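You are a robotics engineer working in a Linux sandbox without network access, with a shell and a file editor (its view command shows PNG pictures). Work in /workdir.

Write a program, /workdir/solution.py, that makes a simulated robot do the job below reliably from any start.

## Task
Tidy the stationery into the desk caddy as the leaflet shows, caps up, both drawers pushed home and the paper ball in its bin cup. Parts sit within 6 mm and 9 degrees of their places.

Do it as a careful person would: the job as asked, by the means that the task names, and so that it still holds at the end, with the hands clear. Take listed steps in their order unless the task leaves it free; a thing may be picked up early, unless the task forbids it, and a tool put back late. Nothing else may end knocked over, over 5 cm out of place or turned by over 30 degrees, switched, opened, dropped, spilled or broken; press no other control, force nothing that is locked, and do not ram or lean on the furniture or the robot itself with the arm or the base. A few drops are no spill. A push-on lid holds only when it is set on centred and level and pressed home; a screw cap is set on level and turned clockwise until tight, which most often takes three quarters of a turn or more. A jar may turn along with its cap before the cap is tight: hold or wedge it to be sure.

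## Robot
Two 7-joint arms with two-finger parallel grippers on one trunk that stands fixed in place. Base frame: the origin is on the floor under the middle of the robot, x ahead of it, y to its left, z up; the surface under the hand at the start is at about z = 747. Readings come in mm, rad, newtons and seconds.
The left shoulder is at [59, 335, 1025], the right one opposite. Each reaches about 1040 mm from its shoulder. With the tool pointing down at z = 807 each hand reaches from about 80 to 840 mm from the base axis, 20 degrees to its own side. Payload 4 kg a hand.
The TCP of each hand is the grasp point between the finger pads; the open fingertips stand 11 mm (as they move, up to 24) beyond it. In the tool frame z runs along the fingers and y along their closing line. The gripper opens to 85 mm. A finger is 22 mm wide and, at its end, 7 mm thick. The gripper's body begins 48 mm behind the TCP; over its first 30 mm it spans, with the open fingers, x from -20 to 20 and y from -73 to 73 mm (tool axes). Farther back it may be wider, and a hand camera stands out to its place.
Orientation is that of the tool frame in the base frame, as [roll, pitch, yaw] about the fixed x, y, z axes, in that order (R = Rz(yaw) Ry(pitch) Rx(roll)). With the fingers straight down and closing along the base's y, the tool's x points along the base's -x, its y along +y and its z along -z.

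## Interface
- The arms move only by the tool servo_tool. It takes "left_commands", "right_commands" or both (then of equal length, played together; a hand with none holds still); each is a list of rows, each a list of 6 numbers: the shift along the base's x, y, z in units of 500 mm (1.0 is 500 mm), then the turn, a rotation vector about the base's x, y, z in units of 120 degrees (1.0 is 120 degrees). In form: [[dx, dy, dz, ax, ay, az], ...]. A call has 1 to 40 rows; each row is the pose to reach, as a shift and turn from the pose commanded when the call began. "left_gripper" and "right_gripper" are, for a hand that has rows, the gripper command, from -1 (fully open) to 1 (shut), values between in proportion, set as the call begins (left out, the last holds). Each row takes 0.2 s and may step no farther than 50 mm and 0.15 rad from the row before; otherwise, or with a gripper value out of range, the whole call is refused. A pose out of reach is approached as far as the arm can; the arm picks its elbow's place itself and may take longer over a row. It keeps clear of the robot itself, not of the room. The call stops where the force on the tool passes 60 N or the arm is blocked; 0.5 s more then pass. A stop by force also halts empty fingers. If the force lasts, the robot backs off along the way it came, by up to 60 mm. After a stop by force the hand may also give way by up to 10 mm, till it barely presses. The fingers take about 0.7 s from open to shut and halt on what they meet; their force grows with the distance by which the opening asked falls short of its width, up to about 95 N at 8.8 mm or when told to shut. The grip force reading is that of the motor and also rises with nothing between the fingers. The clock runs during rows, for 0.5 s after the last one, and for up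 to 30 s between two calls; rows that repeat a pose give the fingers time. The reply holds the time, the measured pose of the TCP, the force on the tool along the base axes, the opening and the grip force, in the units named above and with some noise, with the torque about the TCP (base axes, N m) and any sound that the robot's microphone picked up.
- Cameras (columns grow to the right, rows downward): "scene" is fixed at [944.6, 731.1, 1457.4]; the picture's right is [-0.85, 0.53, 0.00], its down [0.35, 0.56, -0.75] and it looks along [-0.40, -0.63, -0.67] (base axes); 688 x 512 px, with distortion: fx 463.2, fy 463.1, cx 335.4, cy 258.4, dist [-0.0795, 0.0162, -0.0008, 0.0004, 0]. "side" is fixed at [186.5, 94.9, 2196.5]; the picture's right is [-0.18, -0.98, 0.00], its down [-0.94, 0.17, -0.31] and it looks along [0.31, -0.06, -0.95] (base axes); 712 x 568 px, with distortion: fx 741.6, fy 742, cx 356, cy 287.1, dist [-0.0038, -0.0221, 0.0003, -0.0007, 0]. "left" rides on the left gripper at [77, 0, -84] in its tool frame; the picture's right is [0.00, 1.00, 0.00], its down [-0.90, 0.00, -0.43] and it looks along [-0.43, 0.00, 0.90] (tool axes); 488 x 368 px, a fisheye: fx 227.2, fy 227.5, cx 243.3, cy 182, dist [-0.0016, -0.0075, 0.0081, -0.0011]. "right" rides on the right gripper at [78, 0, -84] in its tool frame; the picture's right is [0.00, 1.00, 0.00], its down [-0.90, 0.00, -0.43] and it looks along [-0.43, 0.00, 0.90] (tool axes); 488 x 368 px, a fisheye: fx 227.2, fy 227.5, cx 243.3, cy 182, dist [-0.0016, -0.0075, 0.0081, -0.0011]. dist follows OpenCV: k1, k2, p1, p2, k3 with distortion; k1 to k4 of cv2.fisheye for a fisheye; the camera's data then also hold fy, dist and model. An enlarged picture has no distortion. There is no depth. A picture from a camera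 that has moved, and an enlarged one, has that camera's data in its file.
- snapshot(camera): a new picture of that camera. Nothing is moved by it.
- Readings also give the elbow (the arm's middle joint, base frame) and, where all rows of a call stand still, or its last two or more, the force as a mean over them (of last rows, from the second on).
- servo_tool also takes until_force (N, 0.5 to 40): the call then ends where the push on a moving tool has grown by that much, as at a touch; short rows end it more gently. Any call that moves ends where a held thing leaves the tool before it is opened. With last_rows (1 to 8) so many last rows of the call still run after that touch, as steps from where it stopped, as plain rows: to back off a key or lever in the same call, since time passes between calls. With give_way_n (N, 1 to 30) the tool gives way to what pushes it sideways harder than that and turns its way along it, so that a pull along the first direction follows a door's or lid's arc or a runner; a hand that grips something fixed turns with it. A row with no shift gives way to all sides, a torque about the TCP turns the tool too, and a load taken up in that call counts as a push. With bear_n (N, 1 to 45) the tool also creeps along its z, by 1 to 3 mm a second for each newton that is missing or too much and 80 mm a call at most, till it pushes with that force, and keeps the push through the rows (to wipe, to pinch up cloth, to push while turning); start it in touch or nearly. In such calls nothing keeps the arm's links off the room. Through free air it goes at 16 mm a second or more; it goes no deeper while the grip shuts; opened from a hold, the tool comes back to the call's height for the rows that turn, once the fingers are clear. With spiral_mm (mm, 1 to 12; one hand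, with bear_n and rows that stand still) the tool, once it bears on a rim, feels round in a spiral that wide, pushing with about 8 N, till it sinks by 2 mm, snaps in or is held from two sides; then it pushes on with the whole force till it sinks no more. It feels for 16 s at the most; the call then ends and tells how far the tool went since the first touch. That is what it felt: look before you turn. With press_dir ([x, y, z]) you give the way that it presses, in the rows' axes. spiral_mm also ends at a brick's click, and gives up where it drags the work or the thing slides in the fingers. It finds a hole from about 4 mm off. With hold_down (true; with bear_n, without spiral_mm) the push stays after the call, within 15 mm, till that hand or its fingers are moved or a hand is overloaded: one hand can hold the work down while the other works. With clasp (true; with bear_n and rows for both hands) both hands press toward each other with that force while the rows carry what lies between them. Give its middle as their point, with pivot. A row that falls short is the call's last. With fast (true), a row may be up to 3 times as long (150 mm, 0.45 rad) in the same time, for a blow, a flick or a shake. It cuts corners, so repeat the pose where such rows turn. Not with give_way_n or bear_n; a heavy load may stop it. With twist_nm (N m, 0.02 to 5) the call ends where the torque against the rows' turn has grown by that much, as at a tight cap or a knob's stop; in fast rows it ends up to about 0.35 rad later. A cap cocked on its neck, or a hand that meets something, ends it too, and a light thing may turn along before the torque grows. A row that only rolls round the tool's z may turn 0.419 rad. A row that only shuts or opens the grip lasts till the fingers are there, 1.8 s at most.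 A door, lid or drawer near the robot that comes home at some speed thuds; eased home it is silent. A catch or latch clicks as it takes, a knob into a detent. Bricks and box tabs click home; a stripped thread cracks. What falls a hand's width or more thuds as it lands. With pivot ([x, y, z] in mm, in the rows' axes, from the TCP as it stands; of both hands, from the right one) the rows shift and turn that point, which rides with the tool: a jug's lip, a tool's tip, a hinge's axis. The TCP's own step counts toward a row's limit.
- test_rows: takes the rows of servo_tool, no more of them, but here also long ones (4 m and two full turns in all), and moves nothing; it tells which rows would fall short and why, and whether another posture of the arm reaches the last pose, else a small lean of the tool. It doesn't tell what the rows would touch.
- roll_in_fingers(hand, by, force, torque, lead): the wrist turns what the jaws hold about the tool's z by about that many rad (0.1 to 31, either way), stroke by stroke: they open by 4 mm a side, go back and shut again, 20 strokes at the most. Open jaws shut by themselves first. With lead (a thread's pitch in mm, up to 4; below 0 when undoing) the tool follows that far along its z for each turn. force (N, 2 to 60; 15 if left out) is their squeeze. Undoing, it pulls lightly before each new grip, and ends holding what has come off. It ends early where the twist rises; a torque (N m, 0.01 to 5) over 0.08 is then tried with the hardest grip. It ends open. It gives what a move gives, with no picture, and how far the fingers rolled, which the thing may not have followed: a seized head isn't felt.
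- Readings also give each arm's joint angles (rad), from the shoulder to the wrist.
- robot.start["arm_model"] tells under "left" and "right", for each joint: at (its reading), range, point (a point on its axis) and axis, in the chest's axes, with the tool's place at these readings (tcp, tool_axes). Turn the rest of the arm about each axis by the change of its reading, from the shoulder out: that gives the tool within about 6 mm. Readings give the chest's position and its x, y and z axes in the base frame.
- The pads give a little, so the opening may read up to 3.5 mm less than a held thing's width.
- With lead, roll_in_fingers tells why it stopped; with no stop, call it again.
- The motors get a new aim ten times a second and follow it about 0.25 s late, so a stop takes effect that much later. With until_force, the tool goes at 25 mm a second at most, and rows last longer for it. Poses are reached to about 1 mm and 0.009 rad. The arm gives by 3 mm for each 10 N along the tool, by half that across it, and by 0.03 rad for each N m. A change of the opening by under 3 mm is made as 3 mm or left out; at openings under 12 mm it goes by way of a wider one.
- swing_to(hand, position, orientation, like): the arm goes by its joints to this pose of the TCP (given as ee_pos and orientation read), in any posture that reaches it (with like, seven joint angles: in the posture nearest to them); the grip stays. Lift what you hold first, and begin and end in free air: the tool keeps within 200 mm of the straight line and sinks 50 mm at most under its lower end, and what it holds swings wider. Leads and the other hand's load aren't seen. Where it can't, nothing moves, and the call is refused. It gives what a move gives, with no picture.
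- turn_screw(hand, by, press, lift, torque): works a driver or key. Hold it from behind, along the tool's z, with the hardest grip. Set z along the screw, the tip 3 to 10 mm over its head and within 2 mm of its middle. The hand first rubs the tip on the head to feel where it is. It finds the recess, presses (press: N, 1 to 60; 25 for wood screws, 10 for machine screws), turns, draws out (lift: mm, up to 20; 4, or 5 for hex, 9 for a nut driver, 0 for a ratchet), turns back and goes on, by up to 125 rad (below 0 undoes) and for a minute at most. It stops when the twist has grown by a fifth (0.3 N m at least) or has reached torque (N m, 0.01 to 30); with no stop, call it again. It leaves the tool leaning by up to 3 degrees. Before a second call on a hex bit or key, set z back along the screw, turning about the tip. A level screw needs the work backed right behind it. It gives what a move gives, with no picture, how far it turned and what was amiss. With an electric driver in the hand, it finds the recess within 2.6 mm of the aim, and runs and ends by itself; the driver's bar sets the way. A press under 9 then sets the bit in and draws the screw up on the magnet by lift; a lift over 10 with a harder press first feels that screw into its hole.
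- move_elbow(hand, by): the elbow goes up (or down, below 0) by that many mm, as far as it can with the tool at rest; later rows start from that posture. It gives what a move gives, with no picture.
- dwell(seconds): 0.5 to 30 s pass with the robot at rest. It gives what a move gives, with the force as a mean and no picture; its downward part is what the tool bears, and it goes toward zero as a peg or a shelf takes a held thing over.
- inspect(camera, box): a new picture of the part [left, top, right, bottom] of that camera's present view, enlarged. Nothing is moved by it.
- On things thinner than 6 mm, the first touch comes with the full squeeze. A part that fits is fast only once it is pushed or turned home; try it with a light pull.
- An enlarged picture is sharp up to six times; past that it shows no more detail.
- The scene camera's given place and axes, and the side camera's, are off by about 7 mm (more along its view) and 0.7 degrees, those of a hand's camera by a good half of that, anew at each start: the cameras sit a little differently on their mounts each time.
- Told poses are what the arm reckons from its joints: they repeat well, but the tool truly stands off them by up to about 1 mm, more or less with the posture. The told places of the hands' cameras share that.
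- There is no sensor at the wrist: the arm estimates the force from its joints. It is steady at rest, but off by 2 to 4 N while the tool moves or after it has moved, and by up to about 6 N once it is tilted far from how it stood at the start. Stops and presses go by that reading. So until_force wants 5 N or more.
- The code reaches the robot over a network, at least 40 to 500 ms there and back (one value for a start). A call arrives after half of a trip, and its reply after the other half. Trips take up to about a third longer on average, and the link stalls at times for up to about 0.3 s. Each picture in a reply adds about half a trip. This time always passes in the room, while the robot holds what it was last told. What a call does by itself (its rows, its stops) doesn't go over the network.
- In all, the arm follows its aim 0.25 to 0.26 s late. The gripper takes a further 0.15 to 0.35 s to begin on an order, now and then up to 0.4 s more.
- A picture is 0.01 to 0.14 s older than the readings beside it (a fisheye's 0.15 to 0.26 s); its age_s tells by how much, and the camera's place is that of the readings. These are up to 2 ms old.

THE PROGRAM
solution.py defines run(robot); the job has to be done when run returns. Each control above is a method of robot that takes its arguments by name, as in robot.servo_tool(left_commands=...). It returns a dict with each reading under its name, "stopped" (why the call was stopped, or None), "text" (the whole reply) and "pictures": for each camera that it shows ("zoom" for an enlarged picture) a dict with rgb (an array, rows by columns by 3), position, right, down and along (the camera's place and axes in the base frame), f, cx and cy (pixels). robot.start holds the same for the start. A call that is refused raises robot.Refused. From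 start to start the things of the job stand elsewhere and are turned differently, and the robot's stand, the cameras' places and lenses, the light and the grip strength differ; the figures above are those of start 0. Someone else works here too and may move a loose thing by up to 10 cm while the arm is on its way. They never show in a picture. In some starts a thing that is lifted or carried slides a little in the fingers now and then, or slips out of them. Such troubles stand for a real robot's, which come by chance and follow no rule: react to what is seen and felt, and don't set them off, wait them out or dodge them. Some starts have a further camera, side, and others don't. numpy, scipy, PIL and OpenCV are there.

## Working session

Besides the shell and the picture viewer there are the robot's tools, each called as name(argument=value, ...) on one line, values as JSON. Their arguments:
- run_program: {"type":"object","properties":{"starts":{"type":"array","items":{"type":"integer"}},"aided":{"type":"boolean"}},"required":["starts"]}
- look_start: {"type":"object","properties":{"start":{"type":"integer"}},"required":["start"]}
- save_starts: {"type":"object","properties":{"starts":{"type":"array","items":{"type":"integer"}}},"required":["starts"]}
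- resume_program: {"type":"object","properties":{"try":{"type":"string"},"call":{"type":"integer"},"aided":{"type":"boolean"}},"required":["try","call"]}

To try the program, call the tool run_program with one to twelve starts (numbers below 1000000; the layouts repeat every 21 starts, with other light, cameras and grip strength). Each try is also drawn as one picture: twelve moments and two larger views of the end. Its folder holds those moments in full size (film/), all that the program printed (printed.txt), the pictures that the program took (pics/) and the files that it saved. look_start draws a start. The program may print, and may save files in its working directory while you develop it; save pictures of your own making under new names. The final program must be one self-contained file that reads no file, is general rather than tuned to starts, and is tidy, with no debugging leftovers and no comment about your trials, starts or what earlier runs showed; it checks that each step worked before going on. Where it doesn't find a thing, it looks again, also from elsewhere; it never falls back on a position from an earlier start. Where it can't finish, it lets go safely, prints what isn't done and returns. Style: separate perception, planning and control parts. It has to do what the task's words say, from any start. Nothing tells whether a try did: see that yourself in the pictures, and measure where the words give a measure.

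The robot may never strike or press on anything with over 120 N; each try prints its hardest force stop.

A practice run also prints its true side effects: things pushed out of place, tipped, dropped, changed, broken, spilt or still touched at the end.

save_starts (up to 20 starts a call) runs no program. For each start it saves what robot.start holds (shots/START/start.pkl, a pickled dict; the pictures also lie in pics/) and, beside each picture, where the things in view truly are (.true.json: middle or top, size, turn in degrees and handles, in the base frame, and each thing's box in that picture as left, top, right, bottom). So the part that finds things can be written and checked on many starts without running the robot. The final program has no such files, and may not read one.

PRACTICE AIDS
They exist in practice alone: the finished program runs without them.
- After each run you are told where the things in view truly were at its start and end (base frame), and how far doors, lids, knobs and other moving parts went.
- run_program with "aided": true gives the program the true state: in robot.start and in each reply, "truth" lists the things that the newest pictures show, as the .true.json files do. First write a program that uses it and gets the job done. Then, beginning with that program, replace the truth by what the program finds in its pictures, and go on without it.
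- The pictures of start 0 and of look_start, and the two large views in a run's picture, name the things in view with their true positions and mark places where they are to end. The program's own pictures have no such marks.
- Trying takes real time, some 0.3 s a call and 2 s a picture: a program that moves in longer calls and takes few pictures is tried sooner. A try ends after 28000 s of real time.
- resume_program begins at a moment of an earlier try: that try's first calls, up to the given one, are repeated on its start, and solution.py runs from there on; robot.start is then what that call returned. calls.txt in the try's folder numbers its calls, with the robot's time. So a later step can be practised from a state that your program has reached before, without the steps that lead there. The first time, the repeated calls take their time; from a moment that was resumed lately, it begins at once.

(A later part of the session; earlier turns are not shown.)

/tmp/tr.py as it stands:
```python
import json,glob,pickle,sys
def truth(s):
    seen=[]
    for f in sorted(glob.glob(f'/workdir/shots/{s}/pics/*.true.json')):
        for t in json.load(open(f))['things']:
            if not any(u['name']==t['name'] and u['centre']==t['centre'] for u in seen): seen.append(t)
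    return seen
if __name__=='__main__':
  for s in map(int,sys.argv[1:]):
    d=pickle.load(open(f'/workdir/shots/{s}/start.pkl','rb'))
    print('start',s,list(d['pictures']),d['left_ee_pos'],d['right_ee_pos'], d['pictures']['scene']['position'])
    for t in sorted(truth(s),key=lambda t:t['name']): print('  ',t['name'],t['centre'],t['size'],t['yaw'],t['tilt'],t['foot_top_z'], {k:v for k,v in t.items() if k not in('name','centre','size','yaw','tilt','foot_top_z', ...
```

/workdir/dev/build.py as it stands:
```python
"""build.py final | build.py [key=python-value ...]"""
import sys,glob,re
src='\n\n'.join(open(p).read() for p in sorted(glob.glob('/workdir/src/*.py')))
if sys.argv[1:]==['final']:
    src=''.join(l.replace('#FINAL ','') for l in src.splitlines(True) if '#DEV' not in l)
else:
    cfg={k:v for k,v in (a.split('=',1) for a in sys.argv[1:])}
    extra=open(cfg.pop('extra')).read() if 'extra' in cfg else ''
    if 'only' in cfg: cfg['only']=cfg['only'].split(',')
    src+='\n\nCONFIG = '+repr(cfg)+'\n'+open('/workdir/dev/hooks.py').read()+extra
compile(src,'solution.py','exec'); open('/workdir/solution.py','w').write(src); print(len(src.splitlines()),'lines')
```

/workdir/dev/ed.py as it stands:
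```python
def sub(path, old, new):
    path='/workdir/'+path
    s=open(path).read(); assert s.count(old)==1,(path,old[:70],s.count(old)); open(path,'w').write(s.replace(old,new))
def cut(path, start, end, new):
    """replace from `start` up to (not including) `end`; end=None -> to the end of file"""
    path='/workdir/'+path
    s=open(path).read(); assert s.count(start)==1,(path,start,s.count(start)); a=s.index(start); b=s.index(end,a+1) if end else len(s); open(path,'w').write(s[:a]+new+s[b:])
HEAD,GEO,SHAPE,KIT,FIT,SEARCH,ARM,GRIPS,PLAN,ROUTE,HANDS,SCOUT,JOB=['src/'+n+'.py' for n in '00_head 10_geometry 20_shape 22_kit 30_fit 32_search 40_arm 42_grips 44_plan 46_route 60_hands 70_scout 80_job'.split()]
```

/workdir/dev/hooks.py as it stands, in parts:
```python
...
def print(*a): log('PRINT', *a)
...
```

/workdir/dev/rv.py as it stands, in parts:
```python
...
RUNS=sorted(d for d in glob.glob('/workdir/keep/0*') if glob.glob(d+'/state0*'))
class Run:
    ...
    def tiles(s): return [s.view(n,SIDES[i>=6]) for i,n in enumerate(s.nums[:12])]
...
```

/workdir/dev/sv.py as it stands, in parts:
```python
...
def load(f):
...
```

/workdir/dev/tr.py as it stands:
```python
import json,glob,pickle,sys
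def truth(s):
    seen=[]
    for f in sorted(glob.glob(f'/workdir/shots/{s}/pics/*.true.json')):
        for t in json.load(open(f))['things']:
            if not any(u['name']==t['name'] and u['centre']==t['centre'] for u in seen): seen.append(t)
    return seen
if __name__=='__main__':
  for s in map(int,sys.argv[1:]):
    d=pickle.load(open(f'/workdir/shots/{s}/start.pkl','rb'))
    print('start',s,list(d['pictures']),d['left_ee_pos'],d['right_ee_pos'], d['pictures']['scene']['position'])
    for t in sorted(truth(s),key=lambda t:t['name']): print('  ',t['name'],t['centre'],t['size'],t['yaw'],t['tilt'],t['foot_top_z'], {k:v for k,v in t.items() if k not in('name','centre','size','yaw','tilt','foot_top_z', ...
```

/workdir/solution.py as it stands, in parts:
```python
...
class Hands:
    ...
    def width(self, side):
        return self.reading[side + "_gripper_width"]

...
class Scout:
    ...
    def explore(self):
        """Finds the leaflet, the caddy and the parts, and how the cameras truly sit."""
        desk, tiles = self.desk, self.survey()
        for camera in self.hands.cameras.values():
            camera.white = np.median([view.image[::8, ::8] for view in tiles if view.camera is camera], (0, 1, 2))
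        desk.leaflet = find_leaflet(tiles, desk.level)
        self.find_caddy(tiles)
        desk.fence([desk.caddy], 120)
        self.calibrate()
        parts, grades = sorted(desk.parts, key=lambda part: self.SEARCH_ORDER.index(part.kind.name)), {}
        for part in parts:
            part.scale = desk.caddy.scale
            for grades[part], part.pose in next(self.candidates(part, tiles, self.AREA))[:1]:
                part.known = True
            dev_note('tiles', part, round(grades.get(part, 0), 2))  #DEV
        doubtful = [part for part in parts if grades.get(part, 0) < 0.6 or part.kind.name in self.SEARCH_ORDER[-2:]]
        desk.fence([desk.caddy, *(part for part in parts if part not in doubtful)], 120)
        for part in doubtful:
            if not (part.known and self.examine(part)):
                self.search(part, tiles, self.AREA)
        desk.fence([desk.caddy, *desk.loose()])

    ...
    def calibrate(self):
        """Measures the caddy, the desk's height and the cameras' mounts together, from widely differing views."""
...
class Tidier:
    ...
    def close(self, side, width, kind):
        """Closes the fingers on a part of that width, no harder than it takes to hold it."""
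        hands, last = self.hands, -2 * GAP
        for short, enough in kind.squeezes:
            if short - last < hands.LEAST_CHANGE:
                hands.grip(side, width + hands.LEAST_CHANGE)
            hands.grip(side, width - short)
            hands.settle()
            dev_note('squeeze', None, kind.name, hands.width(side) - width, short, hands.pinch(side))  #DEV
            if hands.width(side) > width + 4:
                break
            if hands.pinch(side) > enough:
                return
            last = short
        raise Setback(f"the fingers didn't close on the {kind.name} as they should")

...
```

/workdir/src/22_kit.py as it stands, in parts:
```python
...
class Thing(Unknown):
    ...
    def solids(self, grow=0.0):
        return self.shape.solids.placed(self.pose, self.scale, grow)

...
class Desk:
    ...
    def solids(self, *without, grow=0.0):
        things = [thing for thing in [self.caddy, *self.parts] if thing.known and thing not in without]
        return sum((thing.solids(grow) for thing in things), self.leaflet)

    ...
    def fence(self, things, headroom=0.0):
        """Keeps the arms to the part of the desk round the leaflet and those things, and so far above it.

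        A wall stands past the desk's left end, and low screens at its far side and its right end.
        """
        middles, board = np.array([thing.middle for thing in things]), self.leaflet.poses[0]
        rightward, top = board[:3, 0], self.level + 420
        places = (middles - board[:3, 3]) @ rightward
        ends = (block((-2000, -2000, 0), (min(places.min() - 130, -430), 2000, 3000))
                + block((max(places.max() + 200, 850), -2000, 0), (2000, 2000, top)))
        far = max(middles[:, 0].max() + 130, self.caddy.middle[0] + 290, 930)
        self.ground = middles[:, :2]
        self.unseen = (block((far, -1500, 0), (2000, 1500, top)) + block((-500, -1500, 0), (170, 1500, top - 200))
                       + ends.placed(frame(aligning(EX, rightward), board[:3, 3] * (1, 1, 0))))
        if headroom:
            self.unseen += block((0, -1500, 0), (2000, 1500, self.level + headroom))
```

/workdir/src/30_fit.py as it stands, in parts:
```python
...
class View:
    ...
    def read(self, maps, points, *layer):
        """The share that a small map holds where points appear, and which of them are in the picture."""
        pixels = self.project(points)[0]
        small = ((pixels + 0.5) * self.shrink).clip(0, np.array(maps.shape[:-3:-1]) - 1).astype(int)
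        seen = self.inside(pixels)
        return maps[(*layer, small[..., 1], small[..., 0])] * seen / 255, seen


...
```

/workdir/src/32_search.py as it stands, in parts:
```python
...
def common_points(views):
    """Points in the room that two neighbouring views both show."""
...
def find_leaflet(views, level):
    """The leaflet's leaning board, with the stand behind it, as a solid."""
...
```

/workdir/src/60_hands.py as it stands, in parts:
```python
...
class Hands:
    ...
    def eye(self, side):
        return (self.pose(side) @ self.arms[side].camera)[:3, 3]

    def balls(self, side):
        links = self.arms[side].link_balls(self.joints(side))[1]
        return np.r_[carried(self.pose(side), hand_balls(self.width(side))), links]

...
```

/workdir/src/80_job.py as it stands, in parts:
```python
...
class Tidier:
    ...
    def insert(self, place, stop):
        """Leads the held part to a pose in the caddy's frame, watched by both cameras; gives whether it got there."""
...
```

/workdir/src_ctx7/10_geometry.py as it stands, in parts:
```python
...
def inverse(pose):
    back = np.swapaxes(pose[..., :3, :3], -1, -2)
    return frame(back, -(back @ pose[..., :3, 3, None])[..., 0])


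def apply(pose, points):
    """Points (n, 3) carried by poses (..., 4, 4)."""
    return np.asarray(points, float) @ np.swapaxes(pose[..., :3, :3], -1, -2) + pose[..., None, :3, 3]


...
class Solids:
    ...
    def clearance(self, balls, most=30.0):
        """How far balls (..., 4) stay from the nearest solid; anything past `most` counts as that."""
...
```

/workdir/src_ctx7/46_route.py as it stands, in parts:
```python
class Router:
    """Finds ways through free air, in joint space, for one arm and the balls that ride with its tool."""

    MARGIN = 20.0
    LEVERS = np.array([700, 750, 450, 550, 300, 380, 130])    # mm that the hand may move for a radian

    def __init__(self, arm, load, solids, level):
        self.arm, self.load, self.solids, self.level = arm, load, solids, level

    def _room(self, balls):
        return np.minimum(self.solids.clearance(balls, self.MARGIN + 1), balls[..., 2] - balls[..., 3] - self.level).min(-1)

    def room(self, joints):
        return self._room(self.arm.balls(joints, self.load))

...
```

```bash
cd /workdir && grep -n -A42 "^def find_leaflet" src/32_search.py; cat dev/rv.py | head -60
```

```text
179:def find_leaflet(views, level):
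180-    """The leaflet's leaning board, with the stand behind it, as a solid."""
181-    points = common_points(views)
182-    points = points[(points[:, 2] > level + 15) & (points[:, 2] < level + 330)]
183-    board, rng = points[:0], np.random.default_rng(0)
184-    for _ in range(600 if len(points) > 12 else 0):
185-        a, b, c = points[rng.choice(len(points), 3, replace=False)]
186-        normal = unit(np.cross(b - a, c - a))
187-        on = points[np.abs((points - a) @ normal) < 5]
188-        if 0.2 < abs(normal[2]) < 0.85 and len(on) > len(board):
189-            board = on
190-    if len(board) < 25:
191-        raise Setback("the leaflet isn't to be seen")
192-    centre = board.mean(0)
193-    normal = np.linalg.svd(board - centre, full_matrices=False)[2][2]
194-    normal *= np.sign(normal[2])
195-    along = unit(np.cross(EZ, normal))
196-    up = np.cross(normal, along)
197-    places = np.sort((board - centre) @ along)
198-    run = max(np.split(places, np.flatnonzero(np.diff(places) > 60) + 1), key=len)
199-    margin = max(30, (430 - np.ptp(run)) / 1.5)
200-    foot, top = (level + np.array([0, 295]) - centre[2]) / up[2]
201-    slab = block((run[0] - margin, foot - 10, -180), (run[-1] + margin, top, 4))
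202-    return slab.placed(frame(np.c_[along, up, normal], centre))
"""views rebuilt from a run's pics"""
exec(open('/workdir/dev/sv.py').read())
import json,re,os
RUNS=sorted(d for d in glob.glob('/workdir/keep/0*') if glob.glob(d+'/state0*'))
class Run:
    def __init__(s,d):
        s.d=d=glob.glob('/workdir/keep/'+os.path.basename(d)+'*')[0]; s.n=int(d.split('start')[1]); s.st=st=pickle.load(open(sorted(glob.glob(d+'/state*'))[0],'rb'))
        s.cams={h:Camera(h) for h in SIDES}
        for h,c in s.cams.items(): c.pose,c.white=st['cams'][h]
        s.nums=sorted(int(os.path.basename(f).split('_')[0]) for f in glob.glob(d+'/pics/*_zoom.png'))
        s.leaflet=Solids(*st['leaflet']); s.level=st['level']; s.scale=st['things'][0][1]
        s.arms={h:Arm(h,dict(st['start'],pictures=st['pictures'])) for h in SIDES}
        T=[]
        for f in glob.glob(f'/workdir/shots/{s.n%21}/pics/*.true.json'):
            j=json.load(open(f)); j=j if isinstance(j,list) else j['things']
            T+=[t for t in j if not any(u['name']==t['name'] and u['centre']==t['centre'] for u in T)]
        s.true,s.Z,s.s=true_things(T)
    def pic(s,n):
        p=json.load(open(f'{s.d}/pics/{n:03d}_zoom.json')); p['rgb']=cv2.imread(f'{s.d}/pics/{n:03d}_zoom.png')[:,:,::-1].copy(); return p
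    def view(s,n,side=None,dist=500,at=None):
        p=s.pic(n); side=side or ('left' if p['position'][1]>0 else 'right'); tool=camera_pose(p)@inverse(s.arms[side].camera)
        if at is not None: dist=np.linalg.norm(np.subtract(p['position'],at))
        return View(p,tool,s.cams[side],carried(tool,hand_balls(85.0)),dist)
    def tiles(s): return [s.view(n,SIDES[i>=6]) for i,n in enumerate(s.nums[:12])]
    def num(s,call):
        """picture number of the inspect at (about) that call of log.txt"""
        ins=[int(l.split()[0]) for l in open(s.d+'/calls.txt') if 'inspect' in l]
        sim=[float(l.split()[1]) for l in open(s.d+'/calls.txt') if 'inspect' in l]
        t=[float(l.split()[1]) for l in open(s.d+'/log.txt') if l[:4].strip()==str(call)][0]
        k=min(range(len(ins)),key=lambda i:abs(sim[i]-t-0.5)+0.3*abs(ins[i]-call)); return s.nums[k]
def examined(R, names, things=None):
    """(call, true thing, last two views) of the first examine of each named part"""
    pos={}; done=set()
    for l in open(R.d+'/log.txt'):
        m=re.search(r'swing (\w) \[(.*?)\]',l) or re.search(r'line  (\w) \d+ \[.*?\] \[(.*?)\]',l)
        if m: pos[m[1]]=np.array(m[2].split(),float)
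        m=re.match(r' *(\d+) +\d+ examine (.*?) (True|False)',l)
        if not m or m[2] in done or m[2] not in R.true or not any(n in m[2] for n in names): continue
        done.add(m[2]); t=R.true[m[2]]; k=R.nums.index(R.num(int(m[1]))); views=[]
        for n in R.nums[k-1:k+1]:
            c=[R.view(n,s,at=t.middle) for s in SIDES]; p=np.array(R.pic(n)['position'])
            dd=[abs(np.linalg.norm(pos[s[0]]-p)-114) for s in SIDES]
            views.append(c[int(np.argmin(dd))] if min(dd)<4 else c)
        if isinstance(views[1],list): continue
        if isinstance(views[0],list): views[0]=views[0][SIDES.index(views[1].camera.side)]
        for v in views: v.error=Unknown()
        yield int(m[1]),t,views
```

```bash
cd /workdir && cat dev/ends.py | head -30; cat > /tmp/l.py <<'E'
exec(open('/workdir/dev/rv.py').read())
R=Run('026_start88'); print('88', R.leaflet.poses[0].round(2), R.leaflet.halves)
R.d='/workdir/keep/035_start109'; R.nums=sorted(int(os.path.basename(f).split('_')[0]) for f in glob.glob(R.d+'/pics/*_zoom.png'))
for c in R.cams.values(): c.pose=np.eye(4)
T=R.tiles(); L=find_leaflet(T,750); print('109',L.poses[0].round(2),L.halves)
for d in RUNS:
    r=Run(d); p=r.leaflet.poses[0]; print(r.n%21, r.n, p[:3,3].round(), round(np.degrees(np.arctan2(p[1,0],p[0,0]))), r.leaflet.halves[0].round())
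E
OMP_NUM_THREADS=1 python3 /tmp/l.py | (head -8; sort -n | uniq -w 6)
```

```text
import sys; sys.path.insert(0,'/tmp')
from tr import truth
import pickle,numpy as np,cv2
def proj(p,P):
    c=(P-p['position'])@np.array([p['right'],p['down'],p['along']]).T
    r=np.hypot(c[:,0],c[:,1]);th=np.arctan2(r,c[:,2]);k=p['dist']
    td=th*(1+k[0]*th**2+k[1]*th**4+k[2]*th**6+k[3]*th**8)
    return np.c_[p['cx']+p['f']*td*c[:,0]/r,p['cy']+p['f']*td*c[:,1]/r]
ims=[]; LF=pickle.load(open('/tmp/leaflets.pkl','rb'))
for s in range(21):
    d=pickle.load(open(f'shots/{s}/start.pkl','rb')); T=truth(s)+(truth(s+21) if s+21<40 else [])
    P=np.array([t['centre'] for t in T if 'leaflet' not in t['name']]); L=([t for t in T if 'leaflet' in t['name']]+[dict(centre=0,yaw=0)])[0]
    z=T[0]['foot_top_z'][0]
    0 and print(s,P.min(0)[:2],P.max(0)[:2],L['centre'],L['yaw'])
    k=0.22
    x,y=np.meshgrid(np.arange(1100,200,-1/k),np.arange(1100,-1100,-1/k),indexing='ij')
    W=np.stack([x,y,x*0+z],-1).reshape(-1,3); im=np.zeros(x.shape+(3,),np.uint8)
    for side,m in(('left',y>0),('right',y<=0)):
        p=d['pictures'][side]; px=proj(p,W).reshape(x.shape+(2,)).astype('f4')
        im[m]=cv2.remap(p['rgb'][:,:,::-1],px[...,0],px[...,1],cv2.INTER_LINEAR)[m]
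    im=np.clip(255*(im/np.percentile(im,99))**0.7,0,255).astype('u1')
    _,(PP,H,_),g,_=LF[s][0]; c=(PP[0][:3,3]+PP[0][:3,2]*H[0][2])[:2]; ey=-PP[0][:2,0]; ex=np.array([ey[1],-ey[0]])
    G=(P[:,:2]-c)@np.c_[ex,ey]; print(s,G.min(0).round(),G.max(0).round())
    px=lambda u,v:tuple(int(a) for a in ((1100-(c+u*ex+v*ey))*k)[::-1])
    for v,col in((430,(0,0,255)),(G[:,1].min()-210,(0,0,255)),(-850,(0,255,0))): cv2.line(im,px(-900,v),px(300,v),col,1)
    cv2.line(im,px(100,-900),px(100,430),(0,0,255),1)
    cv2.putText(im,str(s),(2,14),0,0.5,(0,255,255),1); ims.append(im)
cv2.imwrite('my/a.png',np.vstack([np.hstack(ims[i:i+3]) for i in range(0,21,3)]))
88 [[  -0.12    0.49   -0.86 1058.95]
 [  -0.99   -0.06    0.1   -75.56]
 [   0.      0.87    0.5   849.35]
 [   0.      0.      0.      1.  ]] [[237.42 175.08  92.  ]]
109 [[  -0.1     0.49   -0.87 1046.19]
 [  -0.99   -0.05    0.09 -166.67]
 [   0.      0.87    0.49  849.84]
 [   0.      0.      0.      1.  ]] [[248.81 174.43  92.  ]]
```

View /workdir/keep/035_start109/pics/000_side.png

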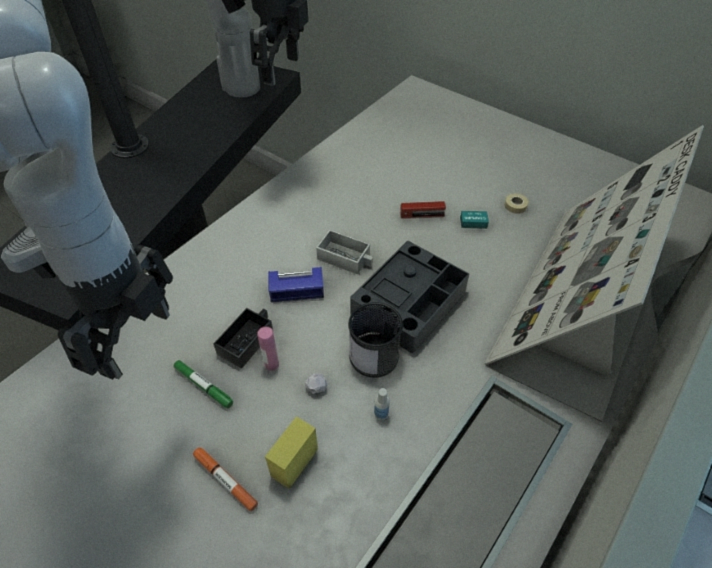

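```bash
cd /workdir; OMP_NUM_THREADS=1 python3 /tmp/l.py > /tmp/l.txt; tail -n +9 /tmp/l.txt | sort -n | uniq -w 6; python3 - <<'E'
import sys; sys.path.insert(0,'/tmp')
from tr import truth
for s in range(21):
    T=truth(s)+(truth(s+21) if s+21<40 else [])
    print(s,[(t['centre'],t['yaw'],t['size']) for t in T if 'leaflet' in t['name']][:1], max(t['centre'][1] for t in T))
E
```

```text
0 105 [906. 368. 849.] -79 [237. 176.  92.]
0 63 [913. 360. 849.] -79 [235. 175.  92.]
0 84 [910. 368. 849.] -79 [234. 175.  92.]
1 106 [963. 255. 849.] -92 [241. 176.  92.]
1 85 [962. 265. 849.] -92 [228. 176.  92.]
2 107 [1048.   78.  850.] -103 [226. 174.  92.]
2 65 [1062.   80.  850.] -100 [225. 175.  92.]
2 86 [1065.   83.  849.] -100 [225. 176.  92.]
3 108 [1059.  264.  849.] -88 [224. 175.  92.]
3 66 [1066.  261.  850.] -88 [224. 174.  92.]
3 87 [1061.  266.  849.] -88 [224. 175.  92.]
4 67 [1059.  -74.  850.] -97 [236. 175.  92.]
4 88 [1059.  -76.  849.] -97 [237. 175.  92.]
5 110 [1020.   70.  849.] -93 [223. 176.  92.]
5 68 [1017.   65.  849.] -93 [224. 176.  92.]
5 89 [1023.   72.  849.] -91 [224. 176.  92.]
6 69 [928. 293. 849.] -84 [226. 175.  92.]
6 90 [915. 299. 849.] -84 [223. 175.  92.]
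7 70 [966. 279. 849.] -84 [224. 176.  92.]
7 91 [966. 281. 850.] -83 [223. 175.  92.]
8 71 [982. 370. 850.] -77 [225. 175.  92.]
8 92 [985. 366. 849.] -77 [225. 176.  92.]
9 72 [984. 291. 849.] -82 [240. 175.  92.]
10 73 [933. 331. 849.] -79 [242. 175.  92.]
12 75 [953. 385. 849.] -83 [236. 176.  92.]
14 77 [899. 117. 848.] -91 [238. 176.  92.]
15 78 [930. 197. 849.] -88 [226. 176.  92.]
15 99 [921. 195. 850.] -87 [224. 175.  92.]
16 79 [965. 223. 849.] -94 [233. 175.  92.]
17 80 [1052.   49.  849.] -99 [233. 175.  92.]
18 81 [910. 349. 849.] -81 [223. 175.  92.]
19 82 [962. 269. 849.] -97 [245. 176.  92.]
0 [([850.0, 360.0, 884.0], -79.0, [432.0, 198.0, 273.0])] 423.0
1 [([914.0, 254.0, 890.0], -92.0, [424.0, 194.0, 268.0])] 412.0
2 [] 365.0
3 [] 425.0
4 [] 145.0
5 [] 295.0
6 [] 409.0
7 [([900.0, 274.0, 870.0], -83.0, [402.0, 185.0, 254.0])] 467.0
8 [] 477.0
9 [] 359.0
10 [] 459.0
11 [] 465.0
12 [([888.0, 421.0, 887.0], -83.0, [407.0, 187.0, 257.0])] 536.0
13 [] 413.0
14 [] 288.0
15 [([871.0, 194.0, 890.0], -86.0, [413.0, 189.0, 261.0])] 307.0
16 [] 446.0
17 [] 271.0
18 [] 398.0
19 [] 399.0
20 [] 437.0
```

```bash
cd /workdir && python3 - <<'E'
import json,cv2,numpy as np
p=json.load(open('keep/035_start109/pics/000_side.json')); im=cv2.imread('keep/035_start109/pics/000_side.png')
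K=np.array([[p['f'],0,p['cx']],[0,p.get('fy',p['f']),p['cy']],[0,0,1]]); R=np.array([p['right'],p['down'],p['along']]); o=np.array(p['position'])
def hit(px,z):
    u=cv2.undistortPoints(np.array([[px]],float),K,np.array(p['dist']))[0,0]; d=np.r_[u,1]@R; return (o+d*(z-o[2])/d[2]).round()
print(o,hit((412,75),749),hit((640,164),749),hit((0,381),749),'floor',hit((165,112),0),hit((285,172),0),hit((130,95),0))
cv2.imwrite('my/a.png',cv2.resize((255*(im[:260,60:460]/160.).clip(0,1)**.7).astype('u1'),None,fx=2,fy=2))
E
```

```text
[ 880.3 -811.8 1557. ] [477. 551. 749.] [1082.  391.  749.] [ 160. -605.  749.] floor [-890. 1035.    0.] [-146.  854.    0.] [-1141.  1094.     0.]
```

View /workdir/my/a.png

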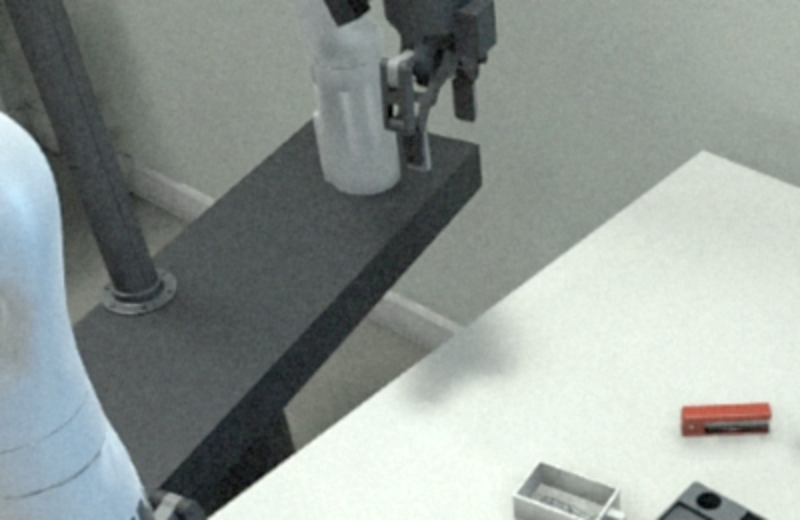

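```bash
cd /workdir && sed -n 150,178p src/32_search.py; cat > /tmp/l2.py <<'E'
exec(open('/workdir/dev/rv.py').read())
R=Run('026_start88'); B=R.leaflet.poses[0]
for d in ('026_start88','035_start109'):
    R.d='/workdir/keep/'+d; R.nums=sorted(int(os.path.basename(f).split('_')[0]) for f in glob.glob(R.d+'/pics/*_zoom.png'))
    for c in R.cams.values(): c.pose=np.eye(4)
    T=R.tiles(); P=apply(inverse(B),common_points(T)); P=P[(abs(P[:,2]-88)<25)&(abs(P[:,1])<175)&(abs(P[:,0])<300)]
    for a in range(-240,240,40):
        m=(P[:,0]>a)&(P[:,0]<=a+40); print(a,m.sum(),np.percentile(P[m,2],[10,50,90]).round() if m.any() else '',end=' | ')
    print()
E
OMP_NUM_THREADS=1 python3 /tmp/l2.py
```

```text
def distinct(thing, ranked, apart=(14, 25), count=6):
    """The best of the scored poses that differ from one another by so many mm or degrees."""
    poses, kept = np.array([pose for score, pose in ranked if score >= 0.5 * ranked[0][0]]), []
    while len(poses) and len(kept) < count:
        kept.append(poses[0])
        distances, angles = likeness_gap(thing, poses, poses[0])
        poses = poses[(distances > apart[0]) | (angles > apart[1])]
    return kept


def common_points(views):
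    """Points in the room that two neighbouring views both show."""
    sift, points = cv2.SIFT_create(1500, contrastThreshold=0.02), []
    marks = [sift.detectAndCompute(view.image.mean(-1).astype(np.uint8), None) for view in views]
    for (a, (spots_a, codes_a)), (b, (spots_b, codes_b)) in itertools.combinations(zip(views, marks), 2):
        base = b.eye - a.eye
        if not 60 < np.linalg.norm(base) < 260 or min(len(spots_a), len(spots_b)) < 8:
            continue
        pairs = [m for m, n in cv2.BFMatcher().knnMatch(codes_a, codes_b, 2) if m.distance < 0.8 * n.distance]
        first = a.rays(np.reshape([spots_a[m.queryIdx].pt for m in pairs], (-1, 2)))
        second = b.rays(np.reshape([spots_b[m.trainIdx].pt for m in pairs], (-1, 2)))
        across = np.cross(first, second)
        reach = np.sum(np.cross(base, second) * across, 1) / (np.sum(across ** 2, 1) + 1e-9)
        met = (np.abs(unit(across) @ base) < 6) & (reach > 120) & (reach < 900)
        points += list((a.eye + reach[:, None] * first)[met])
    return np.reshape(points, (-1, 3))


-240 17 [81. 86. 89.] | -200 52 [83. 87. 90.] | -160 31 [84. 88. 91.] | -120 36 [88. 89. 92.] | -80 33 [89. 90. 92.] | -40 28 [85. 91. 94.] | 0 32 [86. 88. 96.] | 40 29 [85. 88. 96.] | 80 21 [87. 87. 89.] | 120 43 [86. 88. 92.] | 160 39 [85. 88. 89.] | 200 3 [84. 87. 88.] | 
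-240 7 [86. 93. 94.] | -200 37 [92. 94. 95.] | -160 12 [93. 95. 98.] | -120 3 [88. 96. 96.] | -80 0  | -40 4 [85. 86. 90.] | 0 16 [85. 86. 88.] | 40 21 [84. 87. 90.] | 80 16 [88. 89. 89.] | 120 45 [88. 90. 91.] | 160 53 [88. 90. 92.] | 200 11 [89. 90. 91.] | 
```

```bash
cd /workdir && cat > /tmp/ed1.py <<'E'
exec(open('/workdir/dev/ed.py').read())
sub(SEARCH,'''    places = np.sort((board - centre) @ along)
    run = max(np.split(places, np.flatnonzero(np.diff(places) > 60) + 1), key=len)
    margin = max(30, (430 - np.ptp(run)) / 1.5)
''','''    places = np.sort((board - centre) @ along)
    run = max((places[(places >= first) & (places < first + LEAFLET_WIDTH)] for first in places), key=len)
    margin = max(30, LEAFLET_WIDTH - 15 - np.ptp(run))
''')
sub(SEARCH,'''def common_points(views):''','''LEAFLET_WIDTH = 435.0


def common_points(views):''')
sub(KIT,'''        places = (middles - board[:3, 3]) @ rightward
''','''        left_arm = [(450, 330, self.level)]
        places = (np.r_[middles, left_arm] - board[:3, 3]) @ rightward
''')
sub(ROUTE,'''    def _room(self, balls):
        return np.minimum(self.solids.clearance(balls, self.MARGIN + 1), balls[..., 2] - balls[..., 3] - self.level).min(-1)
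''','''    def _room(self, balls):
        """The least gap of the balls to the solids and the desk, and of the first one, a fingertip, to the trunk."""
        gaps = np.minimum(self.solids.clearance(balls, self.MARGIN + 1), balls[..., 2] - balls[..., 3] - self.level)
        return np.minimum(gaps.min(-1), balls[..., 0, 0] - self.TRUNK)
''')
sub(ROUTE,'''    MARGIN = 20.0
''','''    MARGIN = 20.0
    TRUNK = 130.0    # the x behind which the robot's own body stands
''')
E
python3 /tmp/ed1.py; cat > /tmp/l3.py <<'E'
exec(open('/workdir/dev/rv.py').read())
R=Run('026_start88'); R.d='/workdir/keep/035_start109'; R.nums=sorted(int(os.path.basename(f).split('_')[0]) for f in glob.glob(R.d+'/pics/*_zoom.png'))
for r in [R]+[Run(d) for d in RUNS if '/029' not in d and '/030' not in d and '/034' not in d and '/033' not in d]:
    for c in r.cams.values(): c.pose=np.eye(4)
    try: L=find_leaflet(r.tiles(),750)
    except Exception as e: print(r.d,e); continue
    print(r.n,(L.poses[0]-r.leaflet.poses[0])[:2,3].round(),r.leaflet.halves[0,0].round(),L.halves[0,0].round(),end=' | ')
E
OMP_NUM_THREADS=1 python3 /tmp/l3.py; grep -h "HAUL" -A26 keep/035_start107/log.txt | head -40 | cut -c1-190
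```

```text
88 [-3. -0.] 237.0 235.0 | 63 [0. 0.] 235.0 235.0 | 65 [ 0. -0.] 225.0 225.0 | 66 [0. 0.] 224.0 233.0 | 67 [0. 0.] 236.0 236.0 | 69 [0. 0.] 226.0 238.0 | 79 [0. 0.] 233.0 233.0 | 68 [0. 0.] 224.0 231.0 | 71 [-0. -0.] 225.0 236.0 | 70 [0. 0.] 224.0 233.0 | 72 [-0.  0.] 240.0 240.0 | 73 [0. 0.] 239.0 239.0 | 75 [-4. 30.] 236.0 239.0 | 78 [0. 0.] 226.0 226.0 | 80 [-0.  0.] 233.0 233.0 | 73 [0. 0.] 242.0 242.0 | 77 [0. 0.] 238.0 238.0 | 81 [0. 0.] 223.0 228.0 | 82 [-0.  0.] 245.0 245.0 | 88 [0. 0.] 237.0 237.0 | 99 [-0.  0.] 224.0 226.0 | 84 [0. 0.] 234.0 234.0 | 85 [-0. -0.] 228.0 228.0 | 86 [ 0. -0.] 225.0 225.0 | 87 [0. 0.] 224.0 233.0 | 89 [ 0. -0.] 224.0 226.0 | 90 [0. 0.] 223.0 229.0 | 91 [0. 0.] 223.0 227.0 | 92 [-0.  0.] 225.0 234.0 | 105 [ 0. -0.] 237.0 237.0 | 106 [0. 0.] 241.0 241.0 | 107 [0. 0.] 226.0 226.0 | 108 [-0. -0.] 224.0 233.0 | 110 [ 0. -0.] 223.0 230.0 |  488    808 HAUL caddy [-66.59  -4.78   0.     0.    -0.    19.9 ] | err [-0.57  0.24  0.3 ] dyaw 1 tilt 0 s 1.0079/1.009 foot 746.0
 489    811    line  r 1 [0. 0. 0.] [ 689.5 -237.   929.3] F [-0.6, 0.2, -1.8] w 22.1 0.1 22.0 
 490    814    swing r [ 667.2 -218.1  893.3] qerr 0.01 perr 0.5 0.0 
 491    817    swing r [ 712.2 -264.1  896.9] qerr 0.03 perr 0.5 0.0 
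 493    818 glance caddy 0.88 1.6 0.2 | err [-0.57  0.24  0.3 ] dyaw 1 tilt 0 s 1.0079/1.009 foot 746.0
 494    822    line  r 14 [ -1.17  -1.29 -55.38] [ 711.2 -266.3  841.2] F [-1.5, 0.0, -0.9] w 22.1 0.0  
 495    824    line  r 1 [0. 0. 0.] [ 711.6 -266.6  841.7] F [0.5, -1.3, -0.2] w 5.3 36.3 0.0 
 496    825    line  r 2 [-2.62 -1.04  1.35] [ 708.5 -266.8  841.7] F [1.5, -0.3, -2.5] w 5.5 36.5  
 497    826    line  r 2 [-3.67 -2.38  0.29] [ 704.5 -269.3  841.7] F [0.0, 0.5, -5.2] w 6.0 37.0  
 498    827    line  r 2 [-3.43 -2.35  0.29] [ 701.8 -272.6  842.2] F [-1.5, -0.1, -3.3] w 5.5 37.2  
 499    828    line  r 2 [-3.53 -2.08  0.14] [ 698.5 -274.   842.2] F [-1.3, -1.9, -4.4] w 5.5 36.7  
 500    829    line  r 2 [-3.41 -2.37  0.14] [ 694.5 -275.3  842.9] F [-0.3, 0.9, -4.3] w 5.5 36.6  
 501    830    line  r 2 [-3.05 -2.68 -0.07] [ 691.8 -278.9  842.6] F [0.2, 0.1, -3.4] w 5.5 37.0  
 502    831    line  r 1 [0. 0. 0.] [ 691.7 -278.8  843.7] F [-1.4, 0.5, -1.3] w 22.1 0.1 22.0 
 503    834    line  r 8 [-0.24 -0.06 56.05] [ 690.9 -278.5  899.8] F [-1.6, -0.2, -1.9] w 22.1 0.0  
 504    835    swing r [ 706.4 -254.   938.6] qerr 0.01 perr 0.8 0.0 
 507    840    swing l [657.8 234.9 858.6] qerr 0.02 perr 0.3 0.0 
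 508    843    swing l [666.6 135.4 857.2] qerr 0.01 perr 0.1 0.1 
 509    846    swing l [657.9  34.1 859.4] qerr 0.0 perr 0.8 0.1 
 510    849    swing l [634.  -65.  864.8] qerr 0.01 perr 0.8 0.0 
 512    850 examine caddy True [(0.83)] 0 | err [ 0.15 -0.34  0.18] dyaw 1 tilt 0 s 1.0079/1.009 foot 746.0
 512    850 HAULED caddy [16.33  0.31 -0.04  0.1   0.02 -7.87] | err [ 0.15 -0.34  0.18] dyaw 1 tilt 0 s 1.0079/1.009 foot 746.0
 513    854    swing l [561.3 313.1 861.4] qerr 0.01 perr 0.8 0.1 
 516    858    swing r [626.5 103.6 880.9] qerr 0.02 perr 0.8 0.0 
 518    860 examine punch True [(0.69)] 0 | err [-0.98  0.41  0.42] dyaw 0 tilt 0
 518    860 plan punch 4.5 l15/w56@[620. 206. 771.] > l75/w56@[500.   7. 790.] > r30/w56@[500. -18. 829.] > r30/w56@[741. -87. 835.]out0 rt 853
 519    862    line  l 1 [0. 0. 0.] [561.8 312.2 861.2] F [1.1, -0.1, -0.1] w 66.0 0.1 66.0 
 520    865    swing r [ 459.7 -449.9 1077.1] qerr 0.01 perr 0.3 0.1 
 521    868    swing l [810.6 364.5 887.5] qerr 0.01 perr 0.5 0.1 
 522    871    swing l [883.6 440.5 937.3] qerr 0.03 perr 0.4 0.0 
 523    874    swing l [779.  407.6 901.3] qerr 0.03 perr 0.5 0.1 
 524    877    swing l [633.1 212.6 823.9] qerr 0.02 perr 0.4 0.1 
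 526    878 glance punch 0.78 0.9 0.2 | err [-0.98  0.41  0.42] dyaw 0 tilt 0
 527    882    line  l 14 [-12.19  -6.06 -52.97] [619.9 206.4 770.6] F [-0.3, -0.4, 0.2] w 66.0 0.1  
 528    883    line  l 1 [0. 0. 0.] [619.9 206.5 771.1] F [0.0, -1.1, 0.1] w 56.4 18.0 53.0 
 529    884 squeeze  punch 0.3634963426978217 3 18.0 
 530    886    line  l 5 [-0.54 -0.01 45.19] [619.7 206.2 817. ] F [-0.4, 0.6, -2.8] w 56.4 18.0  
 532    887 held punch 0.66 [-0.81  0.23 -0.92 -0.26  0.05  0.05] False | err [-0.08 -0.25 -0.5 ] dyaw 0 tilt 0
 532    887 plan punch 4.0 l75/w56@[500.   7. 789.] > r30/w56@[500. -18. 829.] > r30/w56@[741. -87. 835.]out0 rt 871
 533    890    swing l [768.7 210.3 862.2] qerr 0.02 perr 1.2 17.7 
```

```bash
cd /workdir && cat > /tmp/l3.py <<'E'
exec(open('/workdir/dev/rv.py').read())
for r in sorted([Run(d) for d in RUNS if '/029' not in d and '/030' not in d and '/034' not in d and '/033' not in d],key=lambda r:r.n%21):
    if r.n%21 not in (0,1,2,3,5,6,7,12,15): continue
    try: L=find_leaflet(r.tiles(),r.level)
    except Exception as e: print(r.d,e); continue
    f=lambda L:(apply(L.poses[0],[(0,0,88)])[0][:2].round(),round(np.degrees(np.arctan2(L.poses[0][1,0],L.poses[0][0,0])),1),round(L.halves[0,0]))
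    print(r.n%21,r.n,*f(r.leaflet),'->',*f(L))
E
OMP_NUM_THREADS=1 python3 /tmp/l3.py
```

```text
0 63 [839. 346.] -79.1 235 -> [835. 345.] -79.2 235
0 84 [835. 353.] -79.0 234 -> [834. 356.] -78.9 234
0 105 [831. 353.] -78.9 237 -> [833. 353.] -79.1 237
1 85 [886. 268.] -91.9 228 -> [898. 255.] -92.0 237
1 106 [887. 257.] -92.0 241 -> [896. 253.] -92.3 234
2 65 [987.  93.] -99.9 225 -> [987.  92.] -101.3 226
2 86 [990.  96.] -99.7 225 -> [994.  91.] -99.4 225
2 107 [973.  95.] -102.6 226 -> [988.  95.] -100.8 225
3 66 [990. 259.] -88.2 224 -> [982. 260.] -87.7 233
3 87 [985. 263.] -87.8 224 -> [981. 259.] -88.0 232
3 108 [983. 262.] -88.2 224 -> [982. 258.] -88.0 233
5 68 [942.  70.] -93.2 224 -> [948.  70.] -92.9 230
5 89 [947.  74.] -91.1 224 -> [947.  73.] -93.1 228
5 110 [944.  74.] -92.6 223 -> [946.  70.] -93.1 231
6 69 [852. 285.] -83.9 226 -> [852. 283.] -84.0 238
6 90 [839. 293.] -83.8 223 -> [847. 291.] -83.8 226
7 70 [891. 271.] -83.9 224 -> [888. 270.] -83.3 233
7 91 [890. 272.] -83.3 223 -> [889. 276.] -83.3 225
12 75 [878. 375.] -82.6 236 -> [877. 408.] -82.4 239
15 78 [853. 194.] -88.0 226 -> [856. 194.] -86.6 227
15 99 [844. 190.] -86.9 224 -> [857. 193.] -86.0 225
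```

```bash
cd /workdir && python3 - <<'E'
exec(open('/workdir/dev/ed.py').read())
sub(SCOUT,'''        self.calibrate()
        parts, grades''','''        self.calibrate()
        desk.leaflet = find_leaflet(tiles, desk.level)
        parts, grades''')
sub(JOB,"hands.width(side) - width, short,","round(hands.width(side) - width, 1), short,")
E
python3 dev/build.py save=1 && python3 -m py_compile solution.py
```

```text
2937 lines
```

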